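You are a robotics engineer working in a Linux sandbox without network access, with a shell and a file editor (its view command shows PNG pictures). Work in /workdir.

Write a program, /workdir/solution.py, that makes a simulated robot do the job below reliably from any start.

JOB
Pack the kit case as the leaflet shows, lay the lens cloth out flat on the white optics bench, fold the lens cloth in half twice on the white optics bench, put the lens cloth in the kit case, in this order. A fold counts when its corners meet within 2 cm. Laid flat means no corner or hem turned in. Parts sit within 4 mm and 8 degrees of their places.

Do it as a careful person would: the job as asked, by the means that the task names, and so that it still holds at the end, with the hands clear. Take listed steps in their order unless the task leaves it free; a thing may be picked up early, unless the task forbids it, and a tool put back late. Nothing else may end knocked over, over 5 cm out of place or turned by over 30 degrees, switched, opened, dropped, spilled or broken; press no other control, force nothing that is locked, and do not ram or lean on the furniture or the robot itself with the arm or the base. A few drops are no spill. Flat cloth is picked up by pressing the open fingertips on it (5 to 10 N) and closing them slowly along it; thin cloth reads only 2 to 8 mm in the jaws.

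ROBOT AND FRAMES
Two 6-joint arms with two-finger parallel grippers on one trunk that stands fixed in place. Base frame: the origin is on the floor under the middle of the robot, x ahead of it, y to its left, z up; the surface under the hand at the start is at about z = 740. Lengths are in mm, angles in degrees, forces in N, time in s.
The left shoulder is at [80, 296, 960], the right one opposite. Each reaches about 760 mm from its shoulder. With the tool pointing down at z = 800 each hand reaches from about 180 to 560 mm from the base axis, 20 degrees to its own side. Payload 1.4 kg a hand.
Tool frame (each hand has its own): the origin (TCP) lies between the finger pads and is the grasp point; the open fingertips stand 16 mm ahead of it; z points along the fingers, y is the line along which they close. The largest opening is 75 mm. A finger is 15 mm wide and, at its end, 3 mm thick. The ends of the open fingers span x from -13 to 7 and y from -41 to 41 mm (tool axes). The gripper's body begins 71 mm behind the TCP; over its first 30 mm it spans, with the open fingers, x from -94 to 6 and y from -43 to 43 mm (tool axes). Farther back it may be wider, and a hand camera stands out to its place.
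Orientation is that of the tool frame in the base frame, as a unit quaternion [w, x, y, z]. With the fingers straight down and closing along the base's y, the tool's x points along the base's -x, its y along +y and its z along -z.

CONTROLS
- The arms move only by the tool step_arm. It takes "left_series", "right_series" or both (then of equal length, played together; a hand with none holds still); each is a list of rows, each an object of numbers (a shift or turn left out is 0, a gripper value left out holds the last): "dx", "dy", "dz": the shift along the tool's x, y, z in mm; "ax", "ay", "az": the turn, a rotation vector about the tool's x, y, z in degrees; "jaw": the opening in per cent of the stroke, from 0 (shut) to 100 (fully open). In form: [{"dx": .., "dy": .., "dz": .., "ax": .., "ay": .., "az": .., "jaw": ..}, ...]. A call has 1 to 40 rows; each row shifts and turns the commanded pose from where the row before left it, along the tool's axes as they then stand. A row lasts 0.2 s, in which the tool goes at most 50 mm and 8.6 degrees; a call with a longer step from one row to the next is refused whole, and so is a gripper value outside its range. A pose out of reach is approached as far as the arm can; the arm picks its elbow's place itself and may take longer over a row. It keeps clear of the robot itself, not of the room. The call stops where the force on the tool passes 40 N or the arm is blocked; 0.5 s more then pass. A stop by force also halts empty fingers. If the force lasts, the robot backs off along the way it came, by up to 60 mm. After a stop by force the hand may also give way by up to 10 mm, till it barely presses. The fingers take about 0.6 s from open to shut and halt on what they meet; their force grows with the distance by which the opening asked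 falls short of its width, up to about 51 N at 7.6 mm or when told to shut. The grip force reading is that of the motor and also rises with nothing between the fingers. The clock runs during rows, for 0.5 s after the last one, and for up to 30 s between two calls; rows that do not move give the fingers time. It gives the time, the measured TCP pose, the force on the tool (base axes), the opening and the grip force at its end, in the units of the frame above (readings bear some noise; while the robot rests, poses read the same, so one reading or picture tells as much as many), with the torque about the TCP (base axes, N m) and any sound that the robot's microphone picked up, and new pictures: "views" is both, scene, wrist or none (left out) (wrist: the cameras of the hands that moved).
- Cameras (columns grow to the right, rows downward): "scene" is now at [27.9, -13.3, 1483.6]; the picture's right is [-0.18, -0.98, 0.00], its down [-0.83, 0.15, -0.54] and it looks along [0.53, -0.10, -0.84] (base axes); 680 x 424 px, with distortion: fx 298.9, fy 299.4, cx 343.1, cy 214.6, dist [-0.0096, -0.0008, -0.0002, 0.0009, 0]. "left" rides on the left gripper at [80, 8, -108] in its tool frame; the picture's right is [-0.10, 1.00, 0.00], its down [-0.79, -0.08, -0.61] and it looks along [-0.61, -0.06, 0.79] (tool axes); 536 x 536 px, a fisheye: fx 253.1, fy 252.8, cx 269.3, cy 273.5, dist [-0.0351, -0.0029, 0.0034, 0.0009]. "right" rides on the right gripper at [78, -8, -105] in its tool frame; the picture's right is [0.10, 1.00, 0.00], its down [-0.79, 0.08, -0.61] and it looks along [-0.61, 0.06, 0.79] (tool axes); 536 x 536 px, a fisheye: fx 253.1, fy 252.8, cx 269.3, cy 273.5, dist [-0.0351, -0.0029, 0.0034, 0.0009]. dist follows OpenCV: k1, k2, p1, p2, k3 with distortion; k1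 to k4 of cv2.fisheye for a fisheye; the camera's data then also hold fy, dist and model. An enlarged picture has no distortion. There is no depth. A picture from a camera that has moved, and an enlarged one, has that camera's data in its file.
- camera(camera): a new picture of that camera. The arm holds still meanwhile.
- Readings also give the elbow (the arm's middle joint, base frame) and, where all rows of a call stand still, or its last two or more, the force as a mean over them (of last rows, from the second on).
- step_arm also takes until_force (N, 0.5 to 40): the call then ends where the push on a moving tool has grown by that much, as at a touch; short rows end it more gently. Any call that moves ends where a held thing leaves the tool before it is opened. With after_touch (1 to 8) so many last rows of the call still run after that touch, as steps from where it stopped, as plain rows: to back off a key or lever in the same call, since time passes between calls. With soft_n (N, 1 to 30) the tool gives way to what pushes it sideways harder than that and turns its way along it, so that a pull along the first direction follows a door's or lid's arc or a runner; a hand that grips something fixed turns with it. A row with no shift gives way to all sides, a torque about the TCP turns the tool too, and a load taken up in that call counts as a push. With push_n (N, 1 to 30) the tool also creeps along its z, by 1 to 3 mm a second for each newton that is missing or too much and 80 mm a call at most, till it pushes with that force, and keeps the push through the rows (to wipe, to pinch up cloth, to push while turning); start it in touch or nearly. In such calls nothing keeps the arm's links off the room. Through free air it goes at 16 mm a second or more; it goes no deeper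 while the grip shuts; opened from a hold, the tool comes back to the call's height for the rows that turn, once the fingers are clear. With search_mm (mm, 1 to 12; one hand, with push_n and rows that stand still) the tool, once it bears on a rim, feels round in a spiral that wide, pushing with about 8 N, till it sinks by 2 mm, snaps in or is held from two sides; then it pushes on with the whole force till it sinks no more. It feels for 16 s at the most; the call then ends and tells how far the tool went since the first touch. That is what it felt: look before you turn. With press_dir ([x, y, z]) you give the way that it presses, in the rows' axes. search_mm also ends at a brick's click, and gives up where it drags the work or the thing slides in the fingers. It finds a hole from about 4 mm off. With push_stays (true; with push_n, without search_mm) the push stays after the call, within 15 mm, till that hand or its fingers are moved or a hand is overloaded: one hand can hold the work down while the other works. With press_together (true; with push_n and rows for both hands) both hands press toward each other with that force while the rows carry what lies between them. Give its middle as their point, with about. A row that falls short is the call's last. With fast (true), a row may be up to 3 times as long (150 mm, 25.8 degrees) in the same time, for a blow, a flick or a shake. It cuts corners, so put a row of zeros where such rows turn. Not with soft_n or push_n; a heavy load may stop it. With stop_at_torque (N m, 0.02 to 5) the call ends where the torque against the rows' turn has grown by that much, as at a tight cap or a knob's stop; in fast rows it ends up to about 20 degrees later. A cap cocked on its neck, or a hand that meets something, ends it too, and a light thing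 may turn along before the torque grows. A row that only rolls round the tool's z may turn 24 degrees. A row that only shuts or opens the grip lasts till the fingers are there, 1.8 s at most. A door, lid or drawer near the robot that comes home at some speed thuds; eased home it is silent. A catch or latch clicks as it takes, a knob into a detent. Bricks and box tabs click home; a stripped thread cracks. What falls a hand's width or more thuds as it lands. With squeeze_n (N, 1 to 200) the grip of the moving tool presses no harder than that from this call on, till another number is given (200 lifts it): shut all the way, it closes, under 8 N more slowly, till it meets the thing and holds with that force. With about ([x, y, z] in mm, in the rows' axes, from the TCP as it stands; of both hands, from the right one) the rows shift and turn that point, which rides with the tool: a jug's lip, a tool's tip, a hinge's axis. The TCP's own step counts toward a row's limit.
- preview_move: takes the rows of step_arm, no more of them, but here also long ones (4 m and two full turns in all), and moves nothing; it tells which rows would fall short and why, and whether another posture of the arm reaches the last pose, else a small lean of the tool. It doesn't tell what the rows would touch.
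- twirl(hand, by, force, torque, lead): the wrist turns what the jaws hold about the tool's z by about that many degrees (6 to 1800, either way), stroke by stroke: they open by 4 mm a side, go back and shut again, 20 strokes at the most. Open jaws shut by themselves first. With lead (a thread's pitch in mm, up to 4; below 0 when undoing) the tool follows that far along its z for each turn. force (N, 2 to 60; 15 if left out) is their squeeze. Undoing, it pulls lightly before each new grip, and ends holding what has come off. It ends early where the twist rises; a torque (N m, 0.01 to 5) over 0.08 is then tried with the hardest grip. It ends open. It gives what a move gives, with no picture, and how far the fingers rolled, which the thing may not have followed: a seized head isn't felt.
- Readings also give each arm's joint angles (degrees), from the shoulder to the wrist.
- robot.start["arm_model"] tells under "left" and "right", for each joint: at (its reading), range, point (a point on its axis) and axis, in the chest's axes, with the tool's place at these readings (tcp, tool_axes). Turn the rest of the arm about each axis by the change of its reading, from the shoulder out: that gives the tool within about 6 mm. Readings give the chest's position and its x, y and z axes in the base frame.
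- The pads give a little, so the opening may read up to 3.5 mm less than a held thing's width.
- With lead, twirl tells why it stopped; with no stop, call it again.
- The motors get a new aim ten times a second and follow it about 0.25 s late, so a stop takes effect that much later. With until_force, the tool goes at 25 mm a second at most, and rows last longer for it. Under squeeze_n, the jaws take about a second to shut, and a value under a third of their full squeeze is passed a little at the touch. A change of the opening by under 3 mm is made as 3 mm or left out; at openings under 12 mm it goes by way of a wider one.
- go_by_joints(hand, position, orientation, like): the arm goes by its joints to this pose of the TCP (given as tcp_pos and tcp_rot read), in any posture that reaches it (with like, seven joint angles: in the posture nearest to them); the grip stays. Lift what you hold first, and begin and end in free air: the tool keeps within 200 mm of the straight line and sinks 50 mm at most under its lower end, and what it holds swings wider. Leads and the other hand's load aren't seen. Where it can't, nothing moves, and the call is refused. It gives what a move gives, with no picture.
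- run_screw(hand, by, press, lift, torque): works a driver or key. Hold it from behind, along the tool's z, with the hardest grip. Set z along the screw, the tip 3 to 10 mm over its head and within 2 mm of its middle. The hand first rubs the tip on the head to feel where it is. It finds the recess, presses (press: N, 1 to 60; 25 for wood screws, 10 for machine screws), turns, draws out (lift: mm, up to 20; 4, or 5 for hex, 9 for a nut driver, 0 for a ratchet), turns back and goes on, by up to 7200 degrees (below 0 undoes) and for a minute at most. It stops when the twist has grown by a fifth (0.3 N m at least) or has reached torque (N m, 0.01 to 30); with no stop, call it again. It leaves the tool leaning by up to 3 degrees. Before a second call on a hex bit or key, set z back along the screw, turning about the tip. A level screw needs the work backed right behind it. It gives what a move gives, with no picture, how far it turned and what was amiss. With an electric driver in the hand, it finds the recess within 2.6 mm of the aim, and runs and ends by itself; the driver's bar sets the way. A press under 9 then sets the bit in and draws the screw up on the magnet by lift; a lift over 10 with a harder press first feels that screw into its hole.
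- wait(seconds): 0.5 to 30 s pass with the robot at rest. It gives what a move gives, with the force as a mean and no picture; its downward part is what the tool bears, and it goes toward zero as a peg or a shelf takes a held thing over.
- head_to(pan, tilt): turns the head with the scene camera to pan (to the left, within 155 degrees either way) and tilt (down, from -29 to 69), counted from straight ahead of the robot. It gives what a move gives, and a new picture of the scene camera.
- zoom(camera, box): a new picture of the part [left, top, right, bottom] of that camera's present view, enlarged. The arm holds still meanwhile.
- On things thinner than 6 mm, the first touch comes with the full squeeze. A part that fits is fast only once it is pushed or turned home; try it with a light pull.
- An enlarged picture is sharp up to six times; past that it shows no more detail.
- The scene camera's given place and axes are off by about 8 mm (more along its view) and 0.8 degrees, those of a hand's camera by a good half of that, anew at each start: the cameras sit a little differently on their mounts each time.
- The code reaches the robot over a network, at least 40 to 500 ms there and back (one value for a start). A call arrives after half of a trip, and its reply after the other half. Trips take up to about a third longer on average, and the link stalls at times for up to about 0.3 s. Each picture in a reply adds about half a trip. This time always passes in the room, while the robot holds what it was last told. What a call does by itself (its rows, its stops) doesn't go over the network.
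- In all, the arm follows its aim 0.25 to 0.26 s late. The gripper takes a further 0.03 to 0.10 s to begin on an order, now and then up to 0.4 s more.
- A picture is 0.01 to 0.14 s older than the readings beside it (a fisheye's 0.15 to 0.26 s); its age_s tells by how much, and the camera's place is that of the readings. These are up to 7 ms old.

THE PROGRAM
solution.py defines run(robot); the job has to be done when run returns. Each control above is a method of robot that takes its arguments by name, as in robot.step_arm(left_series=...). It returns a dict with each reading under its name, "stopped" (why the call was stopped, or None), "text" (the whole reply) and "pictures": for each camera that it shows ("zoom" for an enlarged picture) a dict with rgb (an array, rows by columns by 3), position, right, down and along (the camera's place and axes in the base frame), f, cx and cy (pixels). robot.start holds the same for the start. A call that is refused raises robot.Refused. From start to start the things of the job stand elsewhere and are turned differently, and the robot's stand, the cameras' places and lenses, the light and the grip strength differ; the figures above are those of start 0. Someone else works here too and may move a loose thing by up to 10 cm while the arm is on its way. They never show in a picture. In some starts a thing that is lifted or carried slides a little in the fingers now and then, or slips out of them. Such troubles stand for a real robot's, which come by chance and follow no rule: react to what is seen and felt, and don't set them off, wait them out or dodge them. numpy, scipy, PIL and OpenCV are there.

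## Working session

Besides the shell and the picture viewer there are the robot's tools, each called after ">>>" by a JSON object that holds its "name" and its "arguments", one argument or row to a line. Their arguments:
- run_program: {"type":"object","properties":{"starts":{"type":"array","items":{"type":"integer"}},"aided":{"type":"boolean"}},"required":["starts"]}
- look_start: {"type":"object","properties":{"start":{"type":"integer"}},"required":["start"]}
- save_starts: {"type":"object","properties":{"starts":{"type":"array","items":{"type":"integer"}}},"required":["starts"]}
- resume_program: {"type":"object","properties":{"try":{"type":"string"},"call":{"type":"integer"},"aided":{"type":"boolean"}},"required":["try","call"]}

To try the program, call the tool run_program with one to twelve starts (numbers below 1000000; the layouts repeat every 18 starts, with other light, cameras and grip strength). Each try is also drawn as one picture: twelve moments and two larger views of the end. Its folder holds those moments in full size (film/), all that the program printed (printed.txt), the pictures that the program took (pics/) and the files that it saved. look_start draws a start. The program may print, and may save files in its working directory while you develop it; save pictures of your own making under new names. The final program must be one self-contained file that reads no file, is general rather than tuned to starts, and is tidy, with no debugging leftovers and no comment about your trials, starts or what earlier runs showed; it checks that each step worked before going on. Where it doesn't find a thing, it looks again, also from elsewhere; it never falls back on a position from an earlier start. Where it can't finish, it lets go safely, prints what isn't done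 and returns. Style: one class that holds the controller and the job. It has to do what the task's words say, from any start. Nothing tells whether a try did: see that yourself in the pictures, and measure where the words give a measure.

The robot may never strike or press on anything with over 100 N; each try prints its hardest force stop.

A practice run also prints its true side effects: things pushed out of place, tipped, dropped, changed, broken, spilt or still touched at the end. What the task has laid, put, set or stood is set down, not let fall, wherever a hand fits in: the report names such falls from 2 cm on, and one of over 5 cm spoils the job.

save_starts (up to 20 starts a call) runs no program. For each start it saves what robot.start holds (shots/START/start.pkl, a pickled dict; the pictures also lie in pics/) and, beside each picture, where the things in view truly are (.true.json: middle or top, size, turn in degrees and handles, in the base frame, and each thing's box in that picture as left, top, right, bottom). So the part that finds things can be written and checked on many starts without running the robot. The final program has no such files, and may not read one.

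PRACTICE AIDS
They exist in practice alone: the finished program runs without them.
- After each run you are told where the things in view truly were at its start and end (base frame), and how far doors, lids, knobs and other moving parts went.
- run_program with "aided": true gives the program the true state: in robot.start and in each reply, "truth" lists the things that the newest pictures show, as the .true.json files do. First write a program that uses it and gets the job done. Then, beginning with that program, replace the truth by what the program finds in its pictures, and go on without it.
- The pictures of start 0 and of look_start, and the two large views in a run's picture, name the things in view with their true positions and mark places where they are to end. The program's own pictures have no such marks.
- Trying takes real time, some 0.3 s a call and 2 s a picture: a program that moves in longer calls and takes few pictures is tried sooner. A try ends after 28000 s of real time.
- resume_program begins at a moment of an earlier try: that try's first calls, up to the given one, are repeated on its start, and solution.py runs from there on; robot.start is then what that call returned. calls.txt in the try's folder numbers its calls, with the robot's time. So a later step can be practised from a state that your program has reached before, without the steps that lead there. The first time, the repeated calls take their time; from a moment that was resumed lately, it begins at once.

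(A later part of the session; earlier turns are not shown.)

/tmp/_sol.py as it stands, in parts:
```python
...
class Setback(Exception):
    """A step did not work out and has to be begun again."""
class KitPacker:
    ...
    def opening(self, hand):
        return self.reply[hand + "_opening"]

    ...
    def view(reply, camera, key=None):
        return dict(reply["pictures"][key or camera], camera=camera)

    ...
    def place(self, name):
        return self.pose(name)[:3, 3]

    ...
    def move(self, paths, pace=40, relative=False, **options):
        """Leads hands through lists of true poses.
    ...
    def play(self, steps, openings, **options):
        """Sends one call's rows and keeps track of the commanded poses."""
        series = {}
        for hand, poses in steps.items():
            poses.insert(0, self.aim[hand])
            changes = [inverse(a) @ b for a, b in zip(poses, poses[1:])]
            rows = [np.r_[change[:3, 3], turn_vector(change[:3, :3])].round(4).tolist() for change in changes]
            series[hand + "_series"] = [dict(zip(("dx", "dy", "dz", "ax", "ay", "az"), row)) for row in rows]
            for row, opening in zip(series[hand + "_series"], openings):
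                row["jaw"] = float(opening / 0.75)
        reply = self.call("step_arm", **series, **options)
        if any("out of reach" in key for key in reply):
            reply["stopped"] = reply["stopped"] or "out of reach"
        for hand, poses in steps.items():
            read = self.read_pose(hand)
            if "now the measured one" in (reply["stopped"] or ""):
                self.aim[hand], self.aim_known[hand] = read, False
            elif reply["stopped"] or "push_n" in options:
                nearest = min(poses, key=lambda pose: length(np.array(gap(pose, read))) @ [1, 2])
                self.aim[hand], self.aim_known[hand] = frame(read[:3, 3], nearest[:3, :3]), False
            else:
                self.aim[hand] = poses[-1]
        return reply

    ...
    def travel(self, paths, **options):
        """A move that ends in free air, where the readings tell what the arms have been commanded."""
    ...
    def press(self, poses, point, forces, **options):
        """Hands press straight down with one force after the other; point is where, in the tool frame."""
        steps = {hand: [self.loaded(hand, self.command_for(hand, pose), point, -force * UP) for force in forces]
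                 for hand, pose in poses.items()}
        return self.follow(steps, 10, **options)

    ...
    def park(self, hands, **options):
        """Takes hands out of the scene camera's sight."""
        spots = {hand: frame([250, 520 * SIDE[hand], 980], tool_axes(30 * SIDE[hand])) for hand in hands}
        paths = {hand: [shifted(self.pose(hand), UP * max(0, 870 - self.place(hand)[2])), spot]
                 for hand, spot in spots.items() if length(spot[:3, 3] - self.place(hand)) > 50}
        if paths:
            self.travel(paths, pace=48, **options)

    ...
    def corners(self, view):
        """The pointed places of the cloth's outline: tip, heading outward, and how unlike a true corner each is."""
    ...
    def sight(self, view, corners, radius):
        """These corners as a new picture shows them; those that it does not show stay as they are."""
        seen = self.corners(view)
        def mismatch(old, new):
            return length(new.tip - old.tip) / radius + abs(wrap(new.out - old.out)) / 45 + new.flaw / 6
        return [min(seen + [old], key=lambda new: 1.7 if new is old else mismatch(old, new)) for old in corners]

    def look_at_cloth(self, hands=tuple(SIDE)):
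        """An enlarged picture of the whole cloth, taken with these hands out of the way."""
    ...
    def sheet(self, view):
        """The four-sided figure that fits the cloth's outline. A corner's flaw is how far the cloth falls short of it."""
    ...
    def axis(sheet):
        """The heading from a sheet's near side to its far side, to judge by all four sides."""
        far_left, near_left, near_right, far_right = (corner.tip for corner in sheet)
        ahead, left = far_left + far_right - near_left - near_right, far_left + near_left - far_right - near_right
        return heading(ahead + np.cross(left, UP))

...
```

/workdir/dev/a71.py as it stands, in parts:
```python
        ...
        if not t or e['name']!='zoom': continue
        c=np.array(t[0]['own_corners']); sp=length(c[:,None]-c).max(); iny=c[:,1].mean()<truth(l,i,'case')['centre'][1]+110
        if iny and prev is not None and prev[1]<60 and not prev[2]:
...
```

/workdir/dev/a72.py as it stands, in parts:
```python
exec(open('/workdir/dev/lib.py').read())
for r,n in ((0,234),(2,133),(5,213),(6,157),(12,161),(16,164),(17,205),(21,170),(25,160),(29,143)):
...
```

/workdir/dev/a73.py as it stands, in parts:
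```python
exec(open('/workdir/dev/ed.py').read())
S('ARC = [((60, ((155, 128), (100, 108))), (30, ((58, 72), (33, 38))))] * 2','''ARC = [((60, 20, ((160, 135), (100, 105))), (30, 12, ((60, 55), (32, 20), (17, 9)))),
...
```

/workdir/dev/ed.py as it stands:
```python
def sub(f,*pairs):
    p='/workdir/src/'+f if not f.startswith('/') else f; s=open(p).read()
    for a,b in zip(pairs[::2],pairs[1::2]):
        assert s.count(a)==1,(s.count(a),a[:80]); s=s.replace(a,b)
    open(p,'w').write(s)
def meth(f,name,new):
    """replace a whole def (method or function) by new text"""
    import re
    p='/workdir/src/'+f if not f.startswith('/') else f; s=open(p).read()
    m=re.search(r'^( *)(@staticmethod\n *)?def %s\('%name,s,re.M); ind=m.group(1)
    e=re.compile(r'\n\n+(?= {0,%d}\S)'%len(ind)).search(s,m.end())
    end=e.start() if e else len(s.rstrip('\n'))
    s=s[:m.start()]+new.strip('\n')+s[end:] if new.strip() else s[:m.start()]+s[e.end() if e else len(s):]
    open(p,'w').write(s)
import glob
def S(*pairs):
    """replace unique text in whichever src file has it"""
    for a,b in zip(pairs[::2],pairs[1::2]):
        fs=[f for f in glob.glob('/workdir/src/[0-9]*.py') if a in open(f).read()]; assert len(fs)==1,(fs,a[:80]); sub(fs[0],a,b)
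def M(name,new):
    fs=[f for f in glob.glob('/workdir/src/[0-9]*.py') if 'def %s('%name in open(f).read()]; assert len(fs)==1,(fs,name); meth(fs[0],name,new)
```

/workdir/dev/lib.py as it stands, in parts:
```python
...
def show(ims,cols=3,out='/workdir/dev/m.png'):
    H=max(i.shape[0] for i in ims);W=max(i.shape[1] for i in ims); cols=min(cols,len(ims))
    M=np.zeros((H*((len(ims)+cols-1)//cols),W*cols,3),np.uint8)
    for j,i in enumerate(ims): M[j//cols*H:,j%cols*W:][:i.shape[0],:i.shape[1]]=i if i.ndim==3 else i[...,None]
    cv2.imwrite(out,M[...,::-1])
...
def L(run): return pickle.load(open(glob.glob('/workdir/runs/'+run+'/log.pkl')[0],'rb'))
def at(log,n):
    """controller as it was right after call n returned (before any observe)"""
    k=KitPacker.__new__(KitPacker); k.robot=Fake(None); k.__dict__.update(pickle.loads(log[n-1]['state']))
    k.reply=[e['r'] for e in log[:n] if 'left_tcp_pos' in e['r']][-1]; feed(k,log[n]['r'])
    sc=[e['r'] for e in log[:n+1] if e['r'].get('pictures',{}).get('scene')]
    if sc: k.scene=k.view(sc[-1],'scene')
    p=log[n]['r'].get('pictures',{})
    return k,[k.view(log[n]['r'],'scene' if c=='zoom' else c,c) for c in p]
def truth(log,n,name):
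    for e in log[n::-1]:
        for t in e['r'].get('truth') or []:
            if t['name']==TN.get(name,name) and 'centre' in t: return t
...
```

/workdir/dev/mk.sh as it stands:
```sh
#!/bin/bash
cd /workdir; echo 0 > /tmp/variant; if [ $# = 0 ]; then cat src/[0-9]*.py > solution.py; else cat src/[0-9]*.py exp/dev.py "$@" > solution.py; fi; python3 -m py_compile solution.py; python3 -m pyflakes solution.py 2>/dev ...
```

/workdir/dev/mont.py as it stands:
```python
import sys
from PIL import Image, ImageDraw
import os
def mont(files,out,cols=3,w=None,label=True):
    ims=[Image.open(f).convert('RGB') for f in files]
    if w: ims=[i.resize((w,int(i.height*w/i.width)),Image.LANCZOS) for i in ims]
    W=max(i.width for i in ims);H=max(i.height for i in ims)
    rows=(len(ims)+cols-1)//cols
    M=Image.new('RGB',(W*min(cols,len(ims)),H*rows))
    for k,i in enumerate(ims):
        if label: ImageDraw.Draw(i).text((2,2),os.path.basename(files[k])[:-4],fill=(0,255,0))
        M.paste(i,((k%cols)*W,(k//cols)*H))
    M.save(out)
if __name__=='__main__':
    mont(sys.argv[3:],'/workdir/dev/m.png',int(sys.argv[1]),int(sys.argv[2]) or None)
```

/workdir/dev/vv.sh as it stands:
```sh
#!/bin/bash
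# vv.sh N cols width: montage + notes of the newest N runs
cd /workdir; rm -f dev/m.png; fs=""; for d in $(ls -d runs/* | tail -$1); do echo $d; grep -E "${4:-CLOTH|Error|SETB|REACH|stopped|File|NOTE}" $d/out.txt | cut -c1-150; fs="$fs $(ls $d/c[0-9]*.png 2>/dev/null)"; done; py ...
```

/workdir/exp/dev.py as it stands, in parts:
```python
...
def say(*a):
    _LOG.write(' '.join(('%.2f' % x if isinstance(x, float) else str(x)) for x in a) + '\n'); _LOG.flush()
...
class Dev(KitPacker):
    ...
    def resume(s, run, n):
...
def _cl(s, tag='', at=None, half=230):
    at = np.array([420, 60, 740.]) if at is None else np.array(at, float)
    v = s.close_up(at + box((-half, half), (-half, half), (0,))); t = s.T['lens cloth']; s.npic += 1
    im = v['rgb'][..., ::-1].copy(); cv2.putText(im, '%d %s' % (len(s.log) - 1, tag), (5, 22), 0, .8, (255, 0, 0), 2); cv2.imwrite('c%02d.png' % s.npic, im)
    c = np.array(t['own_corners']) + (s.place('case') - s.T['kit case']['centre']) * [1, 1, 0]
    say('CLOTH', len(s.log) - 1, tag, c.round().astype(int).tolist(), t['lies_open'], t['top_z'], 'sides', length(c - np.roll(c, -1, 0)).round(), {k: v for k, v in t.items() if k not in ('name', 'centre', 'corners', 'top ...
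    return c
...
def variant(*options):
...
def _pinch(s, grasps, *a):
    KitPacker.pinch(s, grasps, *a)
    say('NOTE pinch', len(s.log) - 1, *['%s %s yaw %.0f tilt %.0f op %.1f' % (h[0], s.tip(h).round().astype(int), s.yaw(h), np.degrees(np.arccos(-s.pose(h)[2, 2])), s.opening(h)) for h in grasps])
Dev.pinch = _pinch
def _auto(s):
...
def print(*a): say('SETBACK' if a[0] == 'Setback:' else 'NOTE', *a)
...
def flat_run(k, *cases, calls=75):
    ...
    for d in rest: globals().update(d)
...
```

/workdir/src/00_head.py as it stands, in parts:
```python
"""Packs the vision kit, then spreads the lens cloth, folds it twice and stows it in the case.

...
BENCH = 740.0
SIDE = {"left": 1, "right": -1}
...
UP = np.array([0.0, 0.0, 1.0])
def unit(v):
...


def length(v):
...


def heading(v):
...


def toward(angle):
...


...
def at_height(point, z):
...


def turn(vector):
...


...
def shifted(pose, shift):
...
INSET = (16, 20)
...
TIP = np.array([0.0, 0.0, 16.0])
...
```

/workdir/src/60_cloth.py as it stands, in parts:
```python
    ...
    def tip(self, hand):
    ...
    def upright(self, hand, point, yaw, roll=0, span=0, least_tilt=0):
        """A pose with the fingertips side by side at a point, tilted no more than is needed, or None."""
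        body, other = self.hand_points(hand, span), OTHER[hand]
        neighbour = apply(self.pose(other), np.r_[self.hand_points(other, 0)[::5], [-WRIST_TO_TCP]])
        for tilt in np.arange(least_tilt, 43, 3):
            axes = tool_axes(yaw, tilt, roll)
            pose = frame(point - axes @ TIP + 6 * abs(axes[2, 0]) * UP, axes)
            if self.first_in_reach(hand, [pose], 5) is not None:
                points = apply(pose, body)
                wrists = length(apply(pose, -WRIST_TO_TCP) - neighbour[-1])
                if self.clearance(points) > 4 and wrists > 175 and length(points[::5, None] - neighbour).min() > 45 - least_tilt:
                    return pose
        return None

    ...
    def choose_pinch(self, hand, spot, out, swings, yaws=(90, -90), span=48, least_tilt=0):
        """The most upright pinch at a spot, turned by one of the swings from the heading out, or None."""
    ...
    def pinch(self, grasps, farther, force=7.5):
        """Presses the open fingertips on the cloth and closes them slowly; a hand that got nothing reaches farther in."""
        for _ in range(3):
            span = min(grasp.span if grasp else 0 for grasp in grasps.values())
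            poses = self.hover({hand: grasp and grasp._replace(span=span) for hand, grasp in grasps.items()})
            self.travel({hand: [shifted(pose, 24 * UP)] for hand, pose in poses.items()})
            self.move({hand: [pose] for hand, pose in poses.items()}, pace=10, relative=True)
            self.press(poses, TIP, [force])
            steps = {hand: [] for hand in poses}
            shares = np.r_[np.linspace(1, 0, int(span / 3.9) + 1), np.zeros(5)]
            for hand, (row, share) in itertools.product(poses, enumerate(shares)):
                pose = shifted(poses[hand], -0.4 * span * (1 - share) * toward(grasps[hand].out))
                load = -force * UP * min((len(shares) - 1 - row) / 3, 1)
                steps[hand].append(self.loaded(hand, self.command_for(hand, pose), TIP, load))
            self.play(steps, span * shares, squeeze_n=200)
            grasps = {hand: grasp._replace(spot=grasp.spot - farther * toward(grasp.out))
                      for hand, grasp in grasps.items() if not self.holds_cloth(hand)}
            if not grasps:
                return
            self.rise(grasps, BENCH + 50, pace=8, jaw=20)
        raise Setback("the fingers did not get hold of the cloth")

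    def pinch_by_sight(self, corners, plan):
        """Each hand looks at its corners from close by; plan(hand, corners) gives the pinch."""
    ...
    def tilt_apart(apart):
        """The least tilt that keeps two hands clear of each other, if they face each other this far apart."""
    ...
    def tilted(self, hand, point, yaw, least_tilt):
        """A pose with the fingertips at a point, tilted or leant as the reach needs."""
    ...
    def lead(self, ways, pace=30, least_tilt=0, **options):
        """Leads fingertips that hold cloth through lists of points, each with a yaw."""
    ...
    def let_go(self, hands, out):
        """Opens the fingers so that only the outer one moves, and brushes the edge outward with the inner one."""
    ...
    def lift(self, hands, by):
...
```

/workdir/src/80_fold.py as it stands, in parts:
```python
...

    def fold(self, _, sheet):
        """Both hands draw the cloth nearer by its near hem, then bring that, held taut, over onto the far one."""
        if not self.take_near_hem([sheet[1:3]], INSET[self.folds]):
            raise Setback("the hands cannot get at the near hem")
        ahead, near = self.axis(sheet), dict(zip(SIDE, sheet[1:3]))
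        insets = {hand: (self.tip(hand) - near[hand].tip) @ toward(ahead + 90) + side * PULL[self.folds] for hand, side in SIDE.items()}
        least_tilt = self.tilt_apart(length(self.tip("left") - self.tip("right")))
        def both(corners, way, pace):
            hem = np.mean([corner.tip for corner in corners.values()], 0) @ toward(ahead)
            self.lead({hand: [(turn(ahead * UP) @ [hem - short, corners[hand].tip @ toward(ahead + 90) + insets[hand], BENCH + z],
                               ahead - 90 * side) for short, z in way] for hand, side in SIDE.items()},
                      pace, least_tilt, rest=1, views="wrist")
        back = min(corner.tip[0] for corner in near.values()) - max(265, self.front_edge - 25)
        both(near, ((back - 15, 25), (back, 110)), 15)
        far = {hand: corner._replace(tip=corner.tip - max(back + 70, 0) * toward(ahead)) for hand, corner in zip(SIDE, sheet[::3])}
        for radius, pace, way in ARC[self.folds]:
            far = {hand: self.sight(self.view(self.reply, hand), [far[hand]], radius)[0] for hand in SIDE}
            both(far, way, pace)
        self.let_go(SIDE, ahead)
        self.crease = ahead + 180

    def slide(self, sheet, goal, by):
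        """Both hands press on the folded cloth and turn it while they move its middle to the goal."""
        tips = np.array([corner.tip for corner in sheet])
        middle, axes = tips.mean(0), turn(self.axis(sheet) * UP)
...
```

```bash
cd /workdir; dev/vv.sh 2 4 400 "CLOTH|Error|SETB|REACH|stopped|File|pinch"
```

```text
runs/070_start25
CLOTH 162 open 0.99 sides [285 291 296 291] z [2 7 1 3] seen [294 291 290 292] 2 [1 3 2 6] x 299..616
NOTE pinch 168 l [323 206 742] yaw -83 tilt 4 op 2.3 r [346 -50 744] yaw 97 tilt 5 op 1.8
CLOTH 175 open 0.50 sides [ 17 289  16 294] z [ 1  1 19  3] seen [146 295 145 298] 3 [3 2 0 8] x 361..520
CLOTH 183 open 0.49 sides [ 19 282  16 289] z [ 1  1 19  3] seen [300 145 291 140] 4 [3 3 7 7] x 309..625
  File "solution.py", line 1687, in run
  File "solution.py", line 1779, in main
  File "solution.py", line 1775, in flat_run
  File "solution.py", line 1586, in put_cloth_away
  File "solution.py", line 1509, in fold
  File "solution.py", line 1458, in take_near_hem
    self.pinch_by_sight({"left": [left], "right": [right]}, plan)
  File "solution.py", line 1357, in pinch_by_sight
    self.pinch({hand: plan(hand, own) for hand, own in seen.items()}, 5)
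  File "solution.py", line 1732, in _pinch
    KitPacker.pinch(s, grasps, *a)
  File "solution.py", line 1333, in pinch
  File "solution.py", line 1323, in hover
runs/071_start2
CLOTH 135 open 0.99 sides [296 297 288 289] z [ 1  1 13  9] seen [296 293 294 292] 2 [1 6 4 4] x 271..576
NOTE pinch 141 l [287 216 742] yaw -87 tilt 3 op 1.7 r [299 -26 743] yaw 92 tilt 4 op 2.0
CLOTH 148 open 0.50 sides [296   7 288  19] z [1 1 1 9] seen [144 299 133 292] 3 [5 2 2 6] x 347..537
CLOTH 156 open 0.50 sides [297   6 292  15] z [1 1 2 8] seen [292 140 302 135] 7 [1 2 7 8] x 276..589
NOTE pinch 162 l [295  59 748] yaw -82 tilt 37 op 2.0 r [311 -18 747] yaw 99 tilt 37 op 2.0
CLOTH 169 open 0.27 sides [19  5  5 16] z [15  1  2  5] seen [147 151 150 150] 2 [2 2 5 3] x 362..537
```

View /workdir/dev/m.png

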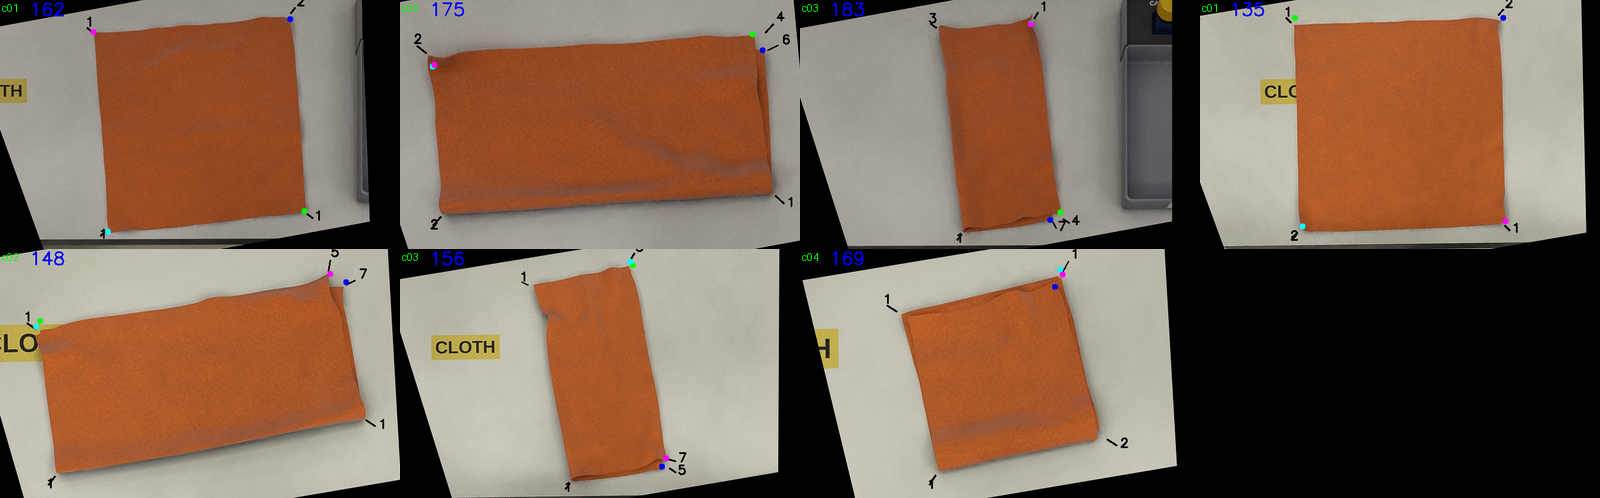

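```bash
cd /workdir; grep -E "^(18[4-9]|19[0-9]) |Setback" runs/070_start25/out.txt | cut -c1-130 | sed 's/ t[0-9]*\/[0-9]*//'; grep -E "^(14[0-5]|16[0-6]) " runs/071_start2/out.txt | cut -c1-100| sed 's/ t[0-9]*\/[0-9]*//'
```

```text
184 l [311.7  78.1 816.5] yaw -81 tilt 35 F [2 1 1] op 39.0    
184 r [328.1 -39.  817.1] yaw 87 tilt 36 F [ 1 -1  0] op 39.0    
185 l [311.1  77.  814.3] yaw -81 tilt 35 F [-1  1 -1] op 39.0    
185 r [331.1 -43.6 816.3] yaw 87 tilt 36 F [0 1 1] op 39.0    
186 l [311.6  75.6 784.8] yaw -81 tilt 35 F [0 0 1] op 39.0    
186 r [329.6 -45.9 784.4] yaw 87 tilt 35 F [0 0 1] op 39.0    
187 l [313.6  75.9 759. ] yaw -81 tilt 35 F [-1  1  3] op 39.0    
187 r [330.2 -47.3 759.1] yaw 87 tilt 35 F [0 0 1] op 39.0    
188 l [312.3  76.3 758.3] yaw -81 tilt 35 F [ 1 -1  6] op 39.0    
188 r [326.4 -49.  756.4] yaw 87 tilt 35 F [-2  0  7] op 39.0    
189 l [323.4  75.5 760.1] yaw -81 tilt 35 F [-1 -1  0] op 2.9 squee=200   
189 r [345.3 -45.4 761.3] yaw 87 tilt 36 F [-1 -1 -1] op 0.0 squee=200   
190 r [346.4 -46.4 789.6] yaw 87 tilt 36 F [-1  0  0] op 20.0    
191 r [333.  -45.3 814.4] yaw 87 tilt 36 F [0 0 1] op 48.1    
192 r [330.5 -45.5 784.9] yaw 87 tilt 36 F [ 0 -1  1] op 48.1    
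193 r [328.6 -47.6 757.9] yaw 87 tilt 35 F [-1 -3  4] op 48.1    
194 r [329.3 -50.1 757.2] yaw 87 tilt 35 F [0 1 6] op 47.8    
195 r [344.7 -47.6 758.9] yaw 87 tilt 36 F [ 1  0 -1] op 0.0 squee=200   
196 r [345.4 -48.5 789.6] yaw 88 tilt 35 F [0 0 0] op 20.0    
    raise Setback("a hand cannot get at the cloth")
<run_path>.Setback: a hand cannot get at the cloth
140 l [277.  214.3 757.5] yaw -87 tilt 4 F [0 0 8] op 34.8    
140 r [285.4 -28.9 757.5] yaw -268 tilt 4 F [0 0 8] op 34.8    
141 l [286.5 216.9 758.4] yaw -87 tilt 3 F [0 0 0] op 1.7 squee=200   
141 r [298.5 -26.3 758.8] yaw -268 tilt 4 F [-2 -1  1] op 2.0 squee=200   
142 l [269.2 224.9 864.3] yaw -88 tilt 8 F [-1 -2 -1] op 1.7    
142 r [280.1 -26.9 863.1] yaw -268 tilt 9 F [0 2 0] op 2.0    
143 l [391.5 220.6 860.8] yaw -88 tilt 7 F [-2 -2 -1] op 1.7    
143 r [401.9 -32.7 862.4] yaw -268 tilt 9 F [-1  1  0] op 2.0    
144 l [473.  221.3 765.2] yaw -88 tilt 7 F [-1 -1  0] op 1.7    
144 r [483.8 -31.2 769.3] yaw -268 tilt 8 F [ 2  2 -1] op 2.0    
145 l [503.9 229.8 804.9] yaw -88 tilt 7 F [3 0 0] op 36.5    
145 r [514.4 -41.4 803.4] yaw -268 tilt 8 F [0 0 0] op 35.7    
160 l [279.7  70.4 759.7] yaw -81 tilt 36 F [-3  4  9] op 42.0    
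160 r [296.4 -36.5 758.8] yaw -262 tilt 36 F [-1 -1  4] op 42.0    
161 l [277.5  70.6 759. ] yaw -81 tilt 36 F [ 0  2 10] op 41.8    
161 r [294.7 -36.4 757.9] yaw -262 tilt 36 F [ 1 -2 13] op 41.8    
162 l [292.7  67.9 761. ] yaw -82 tilt 37 F [0 0 2] op 2.0 squee=200   
162 r [311.1 -27.6 760. ] yaw -261 tilt 37 F [0 0 0] op 2.0 squee=200   
163 l [266.2  68.3 860.4] yaw -80 tilt 36 F [0 0 0] op 2.0    
163 r [286.  -34.8 858.6] yaw -260 tilt 36 F [ 0  1 -1] op 2.0    
164 l [391.   86.2 856.7] yaw -80 tilt 35 F [-1  0  0] op 2.0    
164 r [410.4 -12.5 856.8] yaw -260 tilt 36 F [-2 -1  0] op 2.0    
165 l [486.3 110.5 767.5] yaw -80 tilt 36 F [0 0 0] op 2.0    
165 r [506.9   7.  772.2] yaw -260 tilt 36 F [-1 -1  2] op 2.0    
166 l [518.  119.2 806.2] yaw -80 tilt 35 F [ 1  0 -1] op 36.0    
166 r [538.7  10.3 807.6] yaw -260 tilt 37 F [4 2 0] op 36.0    
```

```bash
cd /workdir; cat > dev/tr.py <<'E'
exec(open('/workdir/dev/lib.py').read())
# tr.py run:a:b  true corners (controller frame) and tips at each call with pictures
for a in sys.argv[1:]:
    r,a,b=a.split(':'); l=L(r.replace('_','_start')); off=None
    for i in range(int(a),min(int(b)+1,len(l))):
        t=[t for t in l[i]['r'].get('truth') or [] if t['name']=='lens cloth']
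        if not t or l[i]['name']=='head_to': continue
        k,vs=at(l,i); c=np.array(t[0]['own_corners'])
        if off is None:
            off=(k.place('case')-truth(l,i,'case')['centre'])*[1,1,0]
            if l[i]['name']=='zoom' and t[0]['lies_open']>.95: off=(np.mean([x.tip for x in k.sheet(vs[0])],0)-c.mean(0))*[1,1,0]
        f=lambda p:'%d,%d,%d'%tuple((p-740*UP).round())
        seen=[f(min((x.tip for x in k.corners(v)),key=lambda p:length(p-k.tip(v['camera'])-[200,15*SIDE[v['camera']],0]),default=740*UP))[:-2] for v in vs[::-1] if v['camera'] in SIDE]
        print(i,' '.join(map(f,c+off)),'|',*([f(k.tip(h)) for h in SIDE] if l[i]['name']=='step_arm' else []),'|',*seen)
E
python3 dev/tr.py 071_2:135:169 070_25:162:175
```

```text
135 570,-47,1 570,249,1 273,238,13 281,-50,9 | |
136 570,-47,1 570,249,1 273,238,13 281,-50,9 | 277,224,58 285,-33,58 | 568,246 578,-41
137 570,-47,1 570,249,1 273,238,13 281,-50,9 | 276,215,56 290,-26,56 |
138 570,-47,1 570,249,1 273,238,13 281,-50,9 | 278,214,26 290,-25,26 |
139 570,-47,1 570,249,1 274,237,14 281,-50,9 | 279,214,2 288,-29,2 |
140 570,-47,1 570,249,1 274,236,14 281,-50,9 | 278,214,2 286,-28,2 |
141 557,-52,1 556,246,1 292,243,8 291,-41,14 | 287,216,2 299,-26,3 |
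142 493,-55,1 499,240,1 271,248,95 273,-40,114 | 269,223,108 280,-25,107 | 495,242 498,-55
143 499,-57,1 488,238,1 392,241,93 394,-47,113 | 392,219,105 402,-30,107 | 484,239 505,-57
144 524,-54,1 487,239,1 472,242,2 476,-47,20 | 473,219,9 484,-29,13 | 491,180 528,-53
145 524,-56,1 487,238,1 481,242,1 532,-41,9 | 504,228,49 515,-39,48 |
146 524,-56,1 487,238,1 481,242,1 532,-41,9 | 248,518,226 251,-516,223 |
148 524,-56,1 487,238,1 481,242,1 532,-41,9 | |
149 524,-56,1 487,238,1 481,242,1 532,-41,9 | 387,164,30 497,3,33 |
150 525,-56,1 487,238,1 481,242,1 533,-40,10 | 387,165,5 494,1,5 |
151 292,-40,1 585,8,1 590,10,2 304,-45,7 | 519,72,2 346,-1,4 |
152 291,-36,1 585,7,1 590,10,2 303,-42,8 | 520,73,3 349,1,5 |
153 291,-37,1 585,6,1 590,9,2 303,-43,8 | 517,75,66 349,1,71 |
154 291,-37,1 585,6,1 590,9,2 303,-43,8 | 246,516,227 251,-515,223 |
156 291,-37,1 585,6,1 590,9,2 303,-43,8 | |
157 291,-37,1 585,6,1 590,9,2 303,-43,8 | 280,72,61 293,-25,59 | 586,63 594,45
158 291,-37,1 585,6,1 590,9,2 303,-43,8 | 279,62,59 295,-25,57 |
159 291,-37,1 585,6,1 590,9,2 303,-43,8 | 281,60,30 296,-23,28 |
160 291,-37,1 585,6,1 590,9,2 305,-44,11 | 282,61,7 296,-27,6 |
161 291,-37,1 585,6,1 590,9,2 305,-44,10 | 280,62,6 294,-27,5 |
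162 311,-22,10 572,4,1 577,7,2 312,-37,17 | 295,59,8 311,-18,7 |
163 285,-30,107 519,-7,1 523,-4,2 288,-44,115 | 268,59,107 284,-26,106 | 533,6 523,31
164 409,-8,106 519,-7,1 523,-4,2 411,-22,114 | 393,77,104 409,-3,104 | 499,134 527,-6
165 505,10,21 533,-1,1 536,2,1 508,-4,29 | 488,101,15 505,16,19 | 497,137 540,-4
166 522,4,15 533,-3,1 537,-1,2 533,-3,5 | 520,110,53 538,20,55 |
167 522,4,15 533,-3,1 537,-1,2 533,-3,5 | 248,518,225 251,-515,222 |
169 522,4,15 533,-3,1 537,-1,2 533,-3,5 | |Traceback (most recent call last):
  File "/workdir/dev/tr.py", line 10, in <module>
    off=(k.place('case')-truth(l,i,'case')['centre'])*[1,1,0]
                         ~~~~~~~~~~~~~~~~~^^^^^^^^^^
TypeError: 'NoneType' object is not subscriptable
```

```bash
cd /workdir; sed -i "s/off=(k.place('case')-truth(l,i,'case')\['centre'\])/off=(k.place('case')-truth(l,len(l)-1,'case')['centre'])/" dev/tr.py; cat > dev/f2.py <<'E'
exec(open('/workdir/dev/lib.py').read())
for a in sys.argv[1:]:
    r,n=a.split(':'); n=int(n); l=L(r.replace('_','_start'))
    W=[i for i in range(n-14,n) if l[i].get('args',{}).get('views')=='wrist'][-3:]
    C=lambda i:np.array(truth(l,i,'lens cloth')['own_corners']); K=[at(l,w) for w in W]; o=a+' '; F=[]
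    for h,s in SIDE.items():
        k,vs=K[0]; c=C(W[0]); top=np.argmin(length(c-k.tip(h))); bot=np.argmin(length(c-k.tip(h)-[220,0,-100])); v=[v for v in vs if v['camera']==h][0]
        e=min((x.tip-c[bot] for x in k.corners(v)),key=length)*[1,1,0]; k2,vs=K[2]; v=[v for v in vs if v['camera']==h][0]; e2=min((x.tip-C(W[2])[bot] for x in k2.corners(v)),key=length)*[1,1,0]
        if length(e2-e)>15: e2=e
        o+=' %s ell %.0f z%.0f e %.0f land %.0f err %.0f'%(h[0],(c[bot]+e-k.tip(h))[0],k.tip(h)[2]-740,(e-e2)[0],(C(n)[top]+e2-k2.tip(h))[0],(C(n)[top]-C(n)[bot])[0]); F.append(bot)
    print(o,' far hem',[round(heading(C(i)[F[0]]-C(i)[F[1]])-90,1) for i in W+[n]],'hands',[round(heading(k.tip('left')-k.tip('right'))-90,1) for k,_ in K])
E
python3 dev/f2.py 065_0:247 065_2:146 065_12:174 065_16:177 065_17:218 065_25:173 068_25:176 070_25:175 071_2:148 | sed 's/np.float64//g; s/[()]//g'
```

```text
065_0:247  l ell 227 z109 e 5 land 14 err -10 r ell 222 z113 e 2 land 19 err 2  far hem [-0.2, -0.2, -1.0, -2.8] hands [0.0, -1.0, -1.7]
065_2:146  l ell 228 z108 e 0 land 32 err -7 r ell 215 z107 e -0 land 31 err 4  far hem [-3.5, -2.1, -3.1, -3.5] hands [0.9, -0.8, 0.8]
065_12:174  l ell 234 z107 e 0 land 8 err -12 r ell 238 z108 e -3 land 7 err -7  far hem [1.8, 1.4, 1.8, 1.6] hands [1.2, 2.8, 3.6]
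065_16:177  l ell 225 z110 e 1 land 17 err 7 r ell 218 z107 e -3 land 43 err -8  far hem [-1.6, 2.0, 7.4, 9.8] hands [0.8, 0.1, 3.3]
065_17:218  l ell 233 z107 e 0 land 32 err -5 r ell 233 z109 e -1 land 43 err 1  far hem [4.3, 5.5, 10.9, 9.8] hands [0.3, 2.8, 4.9]
065_25:173  l ell 212 z108 e -8 land 28 err 2 r ell 225 z110 e 1 land 25 err 11  far hem [3.1, 3.1, 3.3, 2.9] hands [1.0, 4.8, 4.6]
068_25:176  l ell 222 z109 e -1 land 43 err 18 r ell 233 z107 e -2 land 37 err 1  far hem [6.6, 6.8, 6.8, 7.2] hands [5.9, 6.5, 6.9]
070_25:175  l ell 209 z109 e -11 land 31 err -2 r ell 228 z109 e 2 land 23 err 14  far hem [7.8, 3.1, 3.3, 2.5] hands [5.5, 6.3, 6.0]
071_2:148  l ell 226 z108 e 1 land 3 err -6 r ell 218 z107 e 1 land 52 err 8  far hem [-1.2, 2.1, 7.2, 7.2] hands [2.5, 2.4, 2.6]
```

```bash
cd /workdir; sed -i "s/off=(k.place('case')-truth(l,len(l)-1,'case')\['centre'\])/off=(k.place('case')-(truth(l,len(l)-1,'case') or {'centre':k.place('case')})['centre'])/" dev/tr.py; python3 dev/tr.py 070_25:162:196 | grep -E "^(18[34789]|19[045])"; cat > dev/a74.py <<'E'
exec(open('/workdir/dev/lib.py').read())
l=L('070_start25'); k,vs=at(l,184); show([cv2.resize(v['rgb'][120:400,120:420],None,fx=2,fy=2) for v in vs[::-1]],2)
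E
python3 dev/a74.py
```

```text
183 326,-43,1 337,-58,1 615,-15,19 614,-15,3 | |
184 326,-43,1 337,-58,1 615,-15,19 614,-15,3 | 314,69,63 330,-30,64 | 415,-60 651,8
187 326,-43,1 337,-58,1 615,-15,19 614,-15,3 | 316,67,6 332,-38,6 |
188 326,-43,1 337,-58,1 615,-15,19 614,-15,3 | 315,68,5 328,-40,3 |
189 320,-37,3 333,-54,3 605,-16,17 606,-11,3 | 326,67,7 347,-36,8 |
190 318,-36,3 349,-55,4 605,-16,17 606,-11,3 | 326,67,7 348,-37,37 |
194 318,-36,3 348,-55,2 605,-16,17 606,-11,3 | 326,67,7 331,-41,4 |
195 319,-37,7 336,-56,4 606,-17,17 606,-11,3 | 326,67,7 346,-38,6 |
```

View /workdir/dev/m.png

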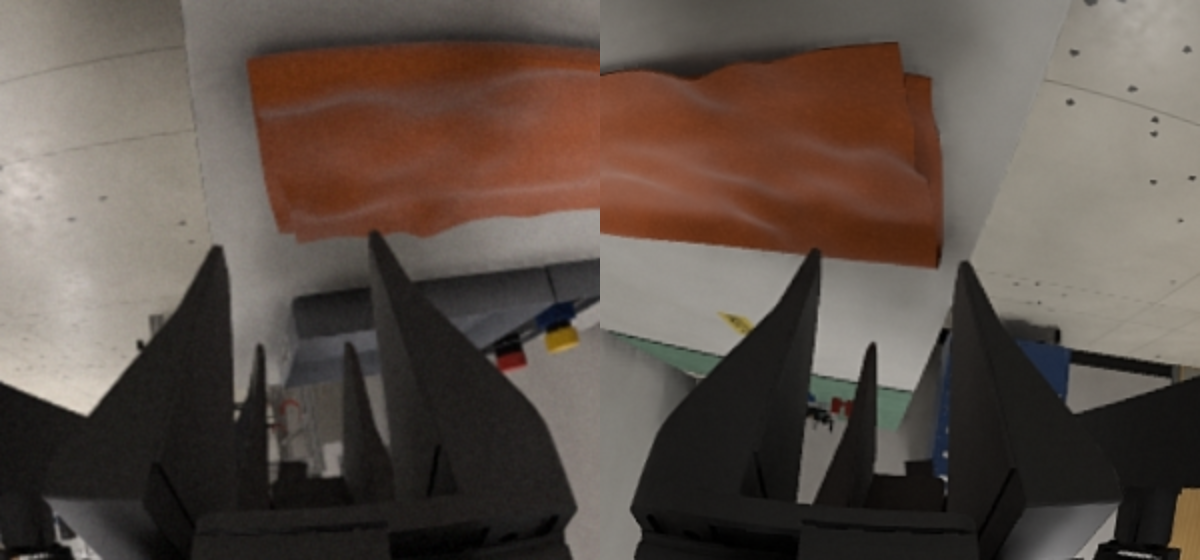

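```bash
cd /workdir; cat > dev/a75.py <<'E'
exec(open('/workdir/dev/ed.py').read())
import re
p='/workdir/src/00_head.py'; s=open(p).read(); a=s.index('INSET = '); b=s.index('WIDTH = ')
open(p,'w').write(s[:a]+'''INSET = ((16, 16), (18, 30))
DEEP = (23, 34)
ARC = [((60, 20, ((138, 135), (78, 105))), (30, 12, ((38, 55), (10, 20), (-3, 9)))),
       ((60, 20, ((130, 128), (72, 98))), (30, 12, ((34, 52), (10, 24), (-3, 15))))]
PULL = (13, 6)
ROLL = (3.5, 4.5, 6)
'''+s[b:])
M('take_near_hem','''
    def take_near_hem(self, hems, insets=(13, 13), depth=23):
        """Both hands pinch the first of these hems that they can get at, just inside of its corners."""
        for left, right in hems:
            across, apart = heading(left.tip - right.tip), length(left.tip - right.tip)
            def plan(hand, corners):
                spot = corners[0].tip - insets[hand == "right"] * SIDE[hand] * toward(across) + depth * toward(across - 90)
                return self.choose_pinch(hand, spot, across + 90, (0, 12, -12, 24, -24, 36, -36, 50, -50),
                                         (90 * SIDE[hand],), max(depth + 18, 48), self.tilt_apart(apart - sum(insets)))
            if plan("left", [left]) and plan("right", [right]):
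                return self.pinch_by_sight({"left": [left], "right": [right]}, plan)
        return None
''')
S('''        for _ in range(3):
            span = min(''','''        grips = {}
        for _ in range(3):
            span = min(''',
'''            steps = {hand: [] for hand in poses}
''','''            grips.update({hand: self.tip(hand) - span / 2 * toward(grasps[hand].out) for hand in poses})
            steps = {hand: [] for hand in poses}
''','''            if not grasps:
                return
''','''            if not grasps:
                return grips
''','''        self.pinch({hand: plan(hand, own) for hand, own in seen.items()}, 5)''',
'''        grips = self.pinch({hand: plan(hand, own) for hand, own in seen.items()}, 8)
        return {hand: grips[hand] - seen[hand][0].tip for hand in seen}''',
'''length(points[::5, None] - neighbour).min() > 45 - least_tilt''','''length(points[::5, None] - neighbour).min() > 45 - 1.2 * least_tilt''')
M('fold','''
    def fold(self, _, sheet):
        """Both hands draw the cloth nearer by its near hem, then bring that, held taut, over onto the far one."""
        grips = self.take_near_hem([sheet[1:3]], INSET[self.folds], DEEP[self.folds])
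        if not grips:
            raise Setback("the hands cannot get at the near hem")
        ahead = self.axis(sheet)
        axes, least_tilt = turn(ahead * UP), self.tilt_apart(length(self.tip("left") - self.tip("right")))
        near, far = dict(zip(SIDE, sheet[1:3])), dict(zip(SIDE, sheet[::3]))
        def both(corners, mirror, way, pace):
            spots = {hand: corners[hand].tip + axes @ (grips[hand] @ axes * [mirror, 1, 0] + [0, side * PULL[self.folds], 0])
                     for hand, side in SIDE.items()}
            self.lead({hand: [(at_height(spots[hand] - short * axes[:, 0], BENCH + z), ahead - 90 * side) for short, z in way]
                       for hand, side in SIDE.items()}, pace, least_tilt, rest=1, views="wrist")
        back = min((near[hand].tip + grips[hand])[0] for hand in SIDE) - max(265, self.front_edge - 25)
        both(near, 1, ((back - 15, 25), (back, 110)), 15)
        drift = -max(back + 45, 0) * axes[:, 0]
        for radius, pace, way in ARC[self.folds]:
            drift = np.mean([self.sight(self.view(self.reply, hand), [corner._replace(tip=corner.tip + drift)], radius)[0].tip
                             - corner.tip for hand, corner in far.items()], 0)
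            both({hand: corner._replace(tip=corner.tip + drift) for hand, corner in far.items()}, -1, way, pace)
        self.let_go(SIDE, ahead)
        self.crease = ahead + 180
''')
sub('/workdir/exp/dev.py','''    KitPacker.pinch(s, grasps, *a)
''','''    r = KitPacker.pinch(s, grasps, *a)
''','''s.opening(h)) for h in grasps])
''','''s.opening(h)) for h in grasps]); return r
''')
E
python3 dev/a75.py; cat >> exp/dev.py <<'E'
def until_pad(k,*cases,calls=45):
    def stop(*a): raise SystemExit
    Dev.stow=Dev.spread=stop; o=Dev.out_of_place; Dev.out_of_place=lambda s,sh: o(s,sh) if s.folds<2 else None
    try: flat_run(k,*cases,calls=calls)
    except SystemExit: pass
    except Setback as e: say('SETBACK',e)
E
cat > exp/e37.py <<'E'
def main(k): until_pad(k,('070_start25',183),('070_start25',183,dict(DEEP=(23,44))),(12,161,dict(DEEP=(34,34))))
E
dev/mk.sh exp/e37.py
```

```text
(no output)
```

>>> {"name": "resume_program", "arguments": {
  "try": "070_start25",
  "call": 183,
  "aided": true
}}

```text
start 25: the program ran to its end; ended at 437 s after 15 calls; force stops 0; side effects: none; picture: runs/072_start25/film.png
truly, at the start (base frame, mm): vision camera middle [530.0, -49.0, 765.0], turned -51.0 degrees; camera lens middle [507.0, 56.0, 765.0], turned 70.0 degrees; dust cap middle [471.0, -36.0, 748.0], turned 99.0 degrees; lens cap middle [395.0, -24.0, 748.0], turned -153.0 degrees; lens cloth middle [546.0, 426.0, 757.0], its own corners [[537.0, 491.0, 741.0], [550.0, 400.0, 741.0], [563.0, 292.0, 741.0], [617.0, 371.0, 742.0]], 21% lying open; white optics bench top [605.0, 70.0, 740.0], turned -90.0 degrees; kit case top [460.0, -255.0, 744.0], turned -90.0 degrees; kit case middle [498.0, -255.0, 757.0], turned -90.0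 degrees
truly, at the end (base frame, mm): vision camera middle [606.0, -203.0, 769.0], turned -90.0 degrees; camera lens middle [607.0, -309.0, 769.0], turned 28.0 degrees; dust cap middle [606.0, -203.0, 798.0], turned 84.0 degrees; lens cap middle [607.0, -309.0, 796.0], turned 165.0 degrees; lens cloth middle [444.0, 48.0, 746.0], its own corners [[514.0, -2.0, 755.0], [512.0, -15.0, 756.0], [511.0, -28.0, 749.0], [508.0, -19.0, 741.0]], 25% lying open; white optics bench top [605.0, 70.0, 740.0], turned -90.0 degrees; kit case top [460.0, -255.0, 744.0], turned -90.0 degrees
```

>>> {"name": "resume_program", "arguments": {
  "try": "070_start25",
  "call": 183,
  "aided": true
}}

```text
start 25: the program ran to its end; ended at 437 s after 15 calls; force stops 0; side effects: none; picture: runs/073_start25/film.png
truly, at the start (base frame, mm): vision camera middle [530.0, -49.0, 765.0], turned -51.0 degrees; camera lens middle [507.0, 56.0, 765.0], turned 70.0 degrees; dust cap middle [471.0, -36.0, 748.0], turned 99.0 degrees; lens cap middle [395.0, -24.0, 748.0], turned -153.0 degrees; lens cloth middle [546.0, 426.0, 757.0], its own corners [[537.0, 491.0, 741.0], [550.0, 400.0, 741.0], [563.0, 292.0, 741.0], [617.0, 371.0, 742.0]], 21% lying open; white optics bench top [605.0, 70.0, 740.0], turned -90.0 degrees; kit case top [460.0, -255.0, 744.0], turned -90.0 degrees; kit case middle [498.0, -255.0, 757.0], turned -90.0 degrees
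truly, at the end (base frame, mm): vision camera middle [606.0, -203.0, 769.0], turned -90.0 degrees; camera lens middle [607.0, -309.0, 769.0], turned 28.0 degrees; dust cap middle [606.0, -203.0, 798.0], turned 84.0 degrees; lens cap middle [607.0, -309.0, 796.0], turned 165.0 degrees; lens cloth middle [430.0, 39.0, 746.0], its own corners [[485.0, -9.0, 760.0], [499.0, -26.0, 757.0], [507.0, -33.0, 755.0], [506.0, -25.0, 743.0]], 27% lying open; white optics bench top [605.0, 70.0, 740.0], turned -90.0 degrees; kit case top [460.0, -255.0, 744.0], turned -90.0 degrees
```

>>> {"name": "resume_program", "arguments": {
  "try": "065_start12",
  "call": 161,
  "aided": true
}}

```text
start 12: the program ran to its end; ended at 417 s after 36 calls; force stops 0; side effects: none; picture: runs/074_start12/film.png
truly, at the start (base frame, mm): vision camera middle [489.0, -26.0, 765.0], turned -128.0 degrees; camera lens middle [555.0, -95.0, 765.0], turned 78.0 degrees; dust cap middle [390.0, -163.0, 748.0], turned 20.0 degrees; lens cap middle [545.0, -181.0, 748.0], turned -34.0 degrees; lens cloth middle [534.0, 214.0, 762.0], its own corners [[513.0, 278.0, 741.0], [562.0, 211.0, 741.0], [588.0, 81.0, 741.0], [501.0, 222.0, 774.0]], 21% lying open; white optics bench top [605.0, -30.0, 740.0], turned -90.0 degrees; kit case top [460.0, -355.0, 744.0], turned -90.0 degrees; kit case middle [498.0, -355.0, 757.0], turned -90.0 degrees
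truly, at the end (base frame, mm): vision camera middle [606.0, -301.0, 769.0], turned 180.0 degrees; camera lens middle [608.0, -409.0, 769.0], turned 51.0 degrees; dust cap middle [606.0, -301.0, 799.0], turned 7.0 degrees; lens cap middle [608.0, -409.0, 797.0], turned -62.0 degrees; lens cloth middle [439.0, 35.0, 744.0], its own corners [[519.0, -15.0, 758.0], [529.0, -15.0, 751.0], [497.0, -39.0, 750.0], [489.0, -41.0, 742.0]], 28% lying open; white optics bench top [605.0, -30.0, 740.0], turned -90.0 degrees; kit case top [460.0, -355.0, 744.0], turned -90.0 degrees; kit case middle [498.0, -355.0, 757.0], turned -90.0 degrees
```

```bash
cd /workdir; dev/vv.sh 3 4 400 "CLOTH|Error|SETB|REACH|stopped|NOTE pinch"
```

```text
runs/072_start25
CLOTH 185 open 0.49 sides [ 19 282  16 289] z [ 1  1 19  3] seen [300 145 292 140] 4 [2 3 7 7] x 309..625
NOTE pinch 191 l [337  68 748] yaw -81 tilt 36 op 4.4 r [353 -26 748] yaw 111 tilt 37 op 1.8
CLOTH 198 open 0.25 sides [13 15 12 23] z [15 16  9  1] seen [140 152 145 149] 4 [2 2 6 2] x 362..518
runs/073_start25
CLOTH 185 open 0.49 sides [ 19 282  16 289] z [ 1  1 19  3] seen [300 143 293 140] 3 [3 3 8 6] x 309..625
NOTE pinch 191 l [346  69 749] yaw -82 tilt 36 op 7.5 r [360 -24 747] yaw 99 tilt 37 op 9.6
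CLOTH 198 open 0.27 sides [22 11 14 31] z [20 17 15  3] seen [152 150 152 154] 2 [ 9  7 11  1] x 348..505
runs/074_start12
CLOTH 163 open 0.99 sides [289 294 293 288] z [1 1 1 3] seen [294 294 290 290] 2 [2 4 1 3] x 334..650
NOTE pinch 169 l [358 216 742] yaw -84 tilt 3 op 2.3 r [394 -40 745] yaw 96 tilt 6 op 2.0
CLOTH 176 open 0.51 sides [ 21 291  29 288] z [ 1 20 20  1] seen [144 299 147 295] 4 [5 1 4 2] x 359..534
CLOTH 184 open 0.50 sides [ 13 291  26 288] z [ 1 13 20  1] seen [296 143 295 141] 3 [ 1  4  2 11] x 328..635
NOTE pinch 190 l [360  66 748] yaw -86 tilt 37 op 3.3 r [367  -6 747] yaw 95 tilt 38 op 3.0
CLOTH 197 open 0.28 sides [12 40 11 43] z [18 11 10  2] seen [152 146 165 130] 22 [0 1 3 2] x 371..542
```

View /workdir/dev/m.png

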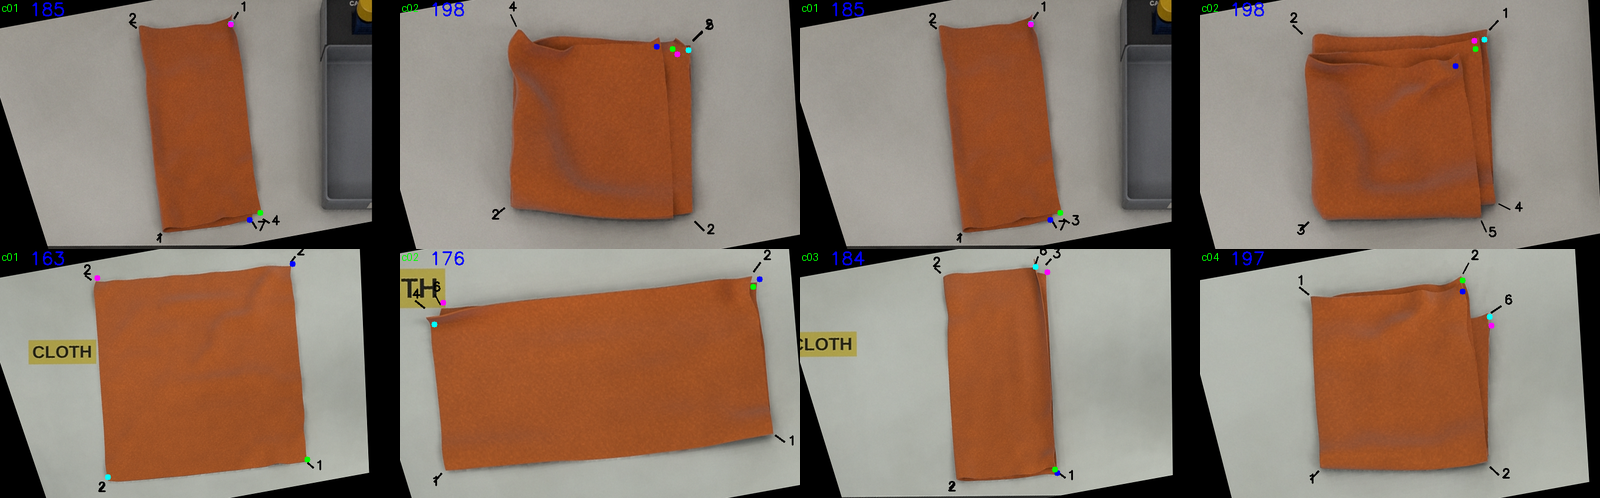

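```bash
cd /workdir; cat > exp/e38.py <<'E'
def dab(k,spots,yaw,span,force=8):
    poses={h:k.tilted(h,at_height(p,BENCH+3),yaw,0) for h,p in spots.items()}
    far=max(length((p[:3,3]-k.place(h))[:2]) for h,p in poses.items())>100
    k.travel({h:[shifted(p,z*UP) for z in (100,28)[not far:]] for h,p in poses.items()},jaw=span)
    k.move({h:[p] for h,p in poses.items()},pace=10,relative=True)
    k.press(poses,TIP,[force,force,0]); k.lift(poses,30)
def main(k):
    run,n=variant(('070_start25',175),('068_start25',176),('074_start12',197)); k.resume(run,n)
    v=k.look_at_cloth(); sh=k.sheet(v); a,b=sh.near_left.tip,sh.near_right.tip; ah=heading(a-b)-90; u=unit(b-a); m=(a+b)/2+70*toward(ah)
    k.top('before',m,130)
    if length(a-b)>200:
        for d in (45,85):
            dab(k,{'left':a+d*u+11*toward(ah)},ah,70) if d>50 else dab(k,{'left':a+d*u+11*toward(ah),'right':b-d*u+11*toward(ah)},ah,70)
        k.park(['left']); dab(k,{'right':b-85*u+11*toward(ah)},ah,70)
    else:
        for d in (45,100): dab(k,{'right':b-d*u+11*toward(ah)},ah,70)
    k.park(SIDE); k.top('after',m,130)
E
dev/mk.sh exp/e38.py
```

```text
(no output)
```

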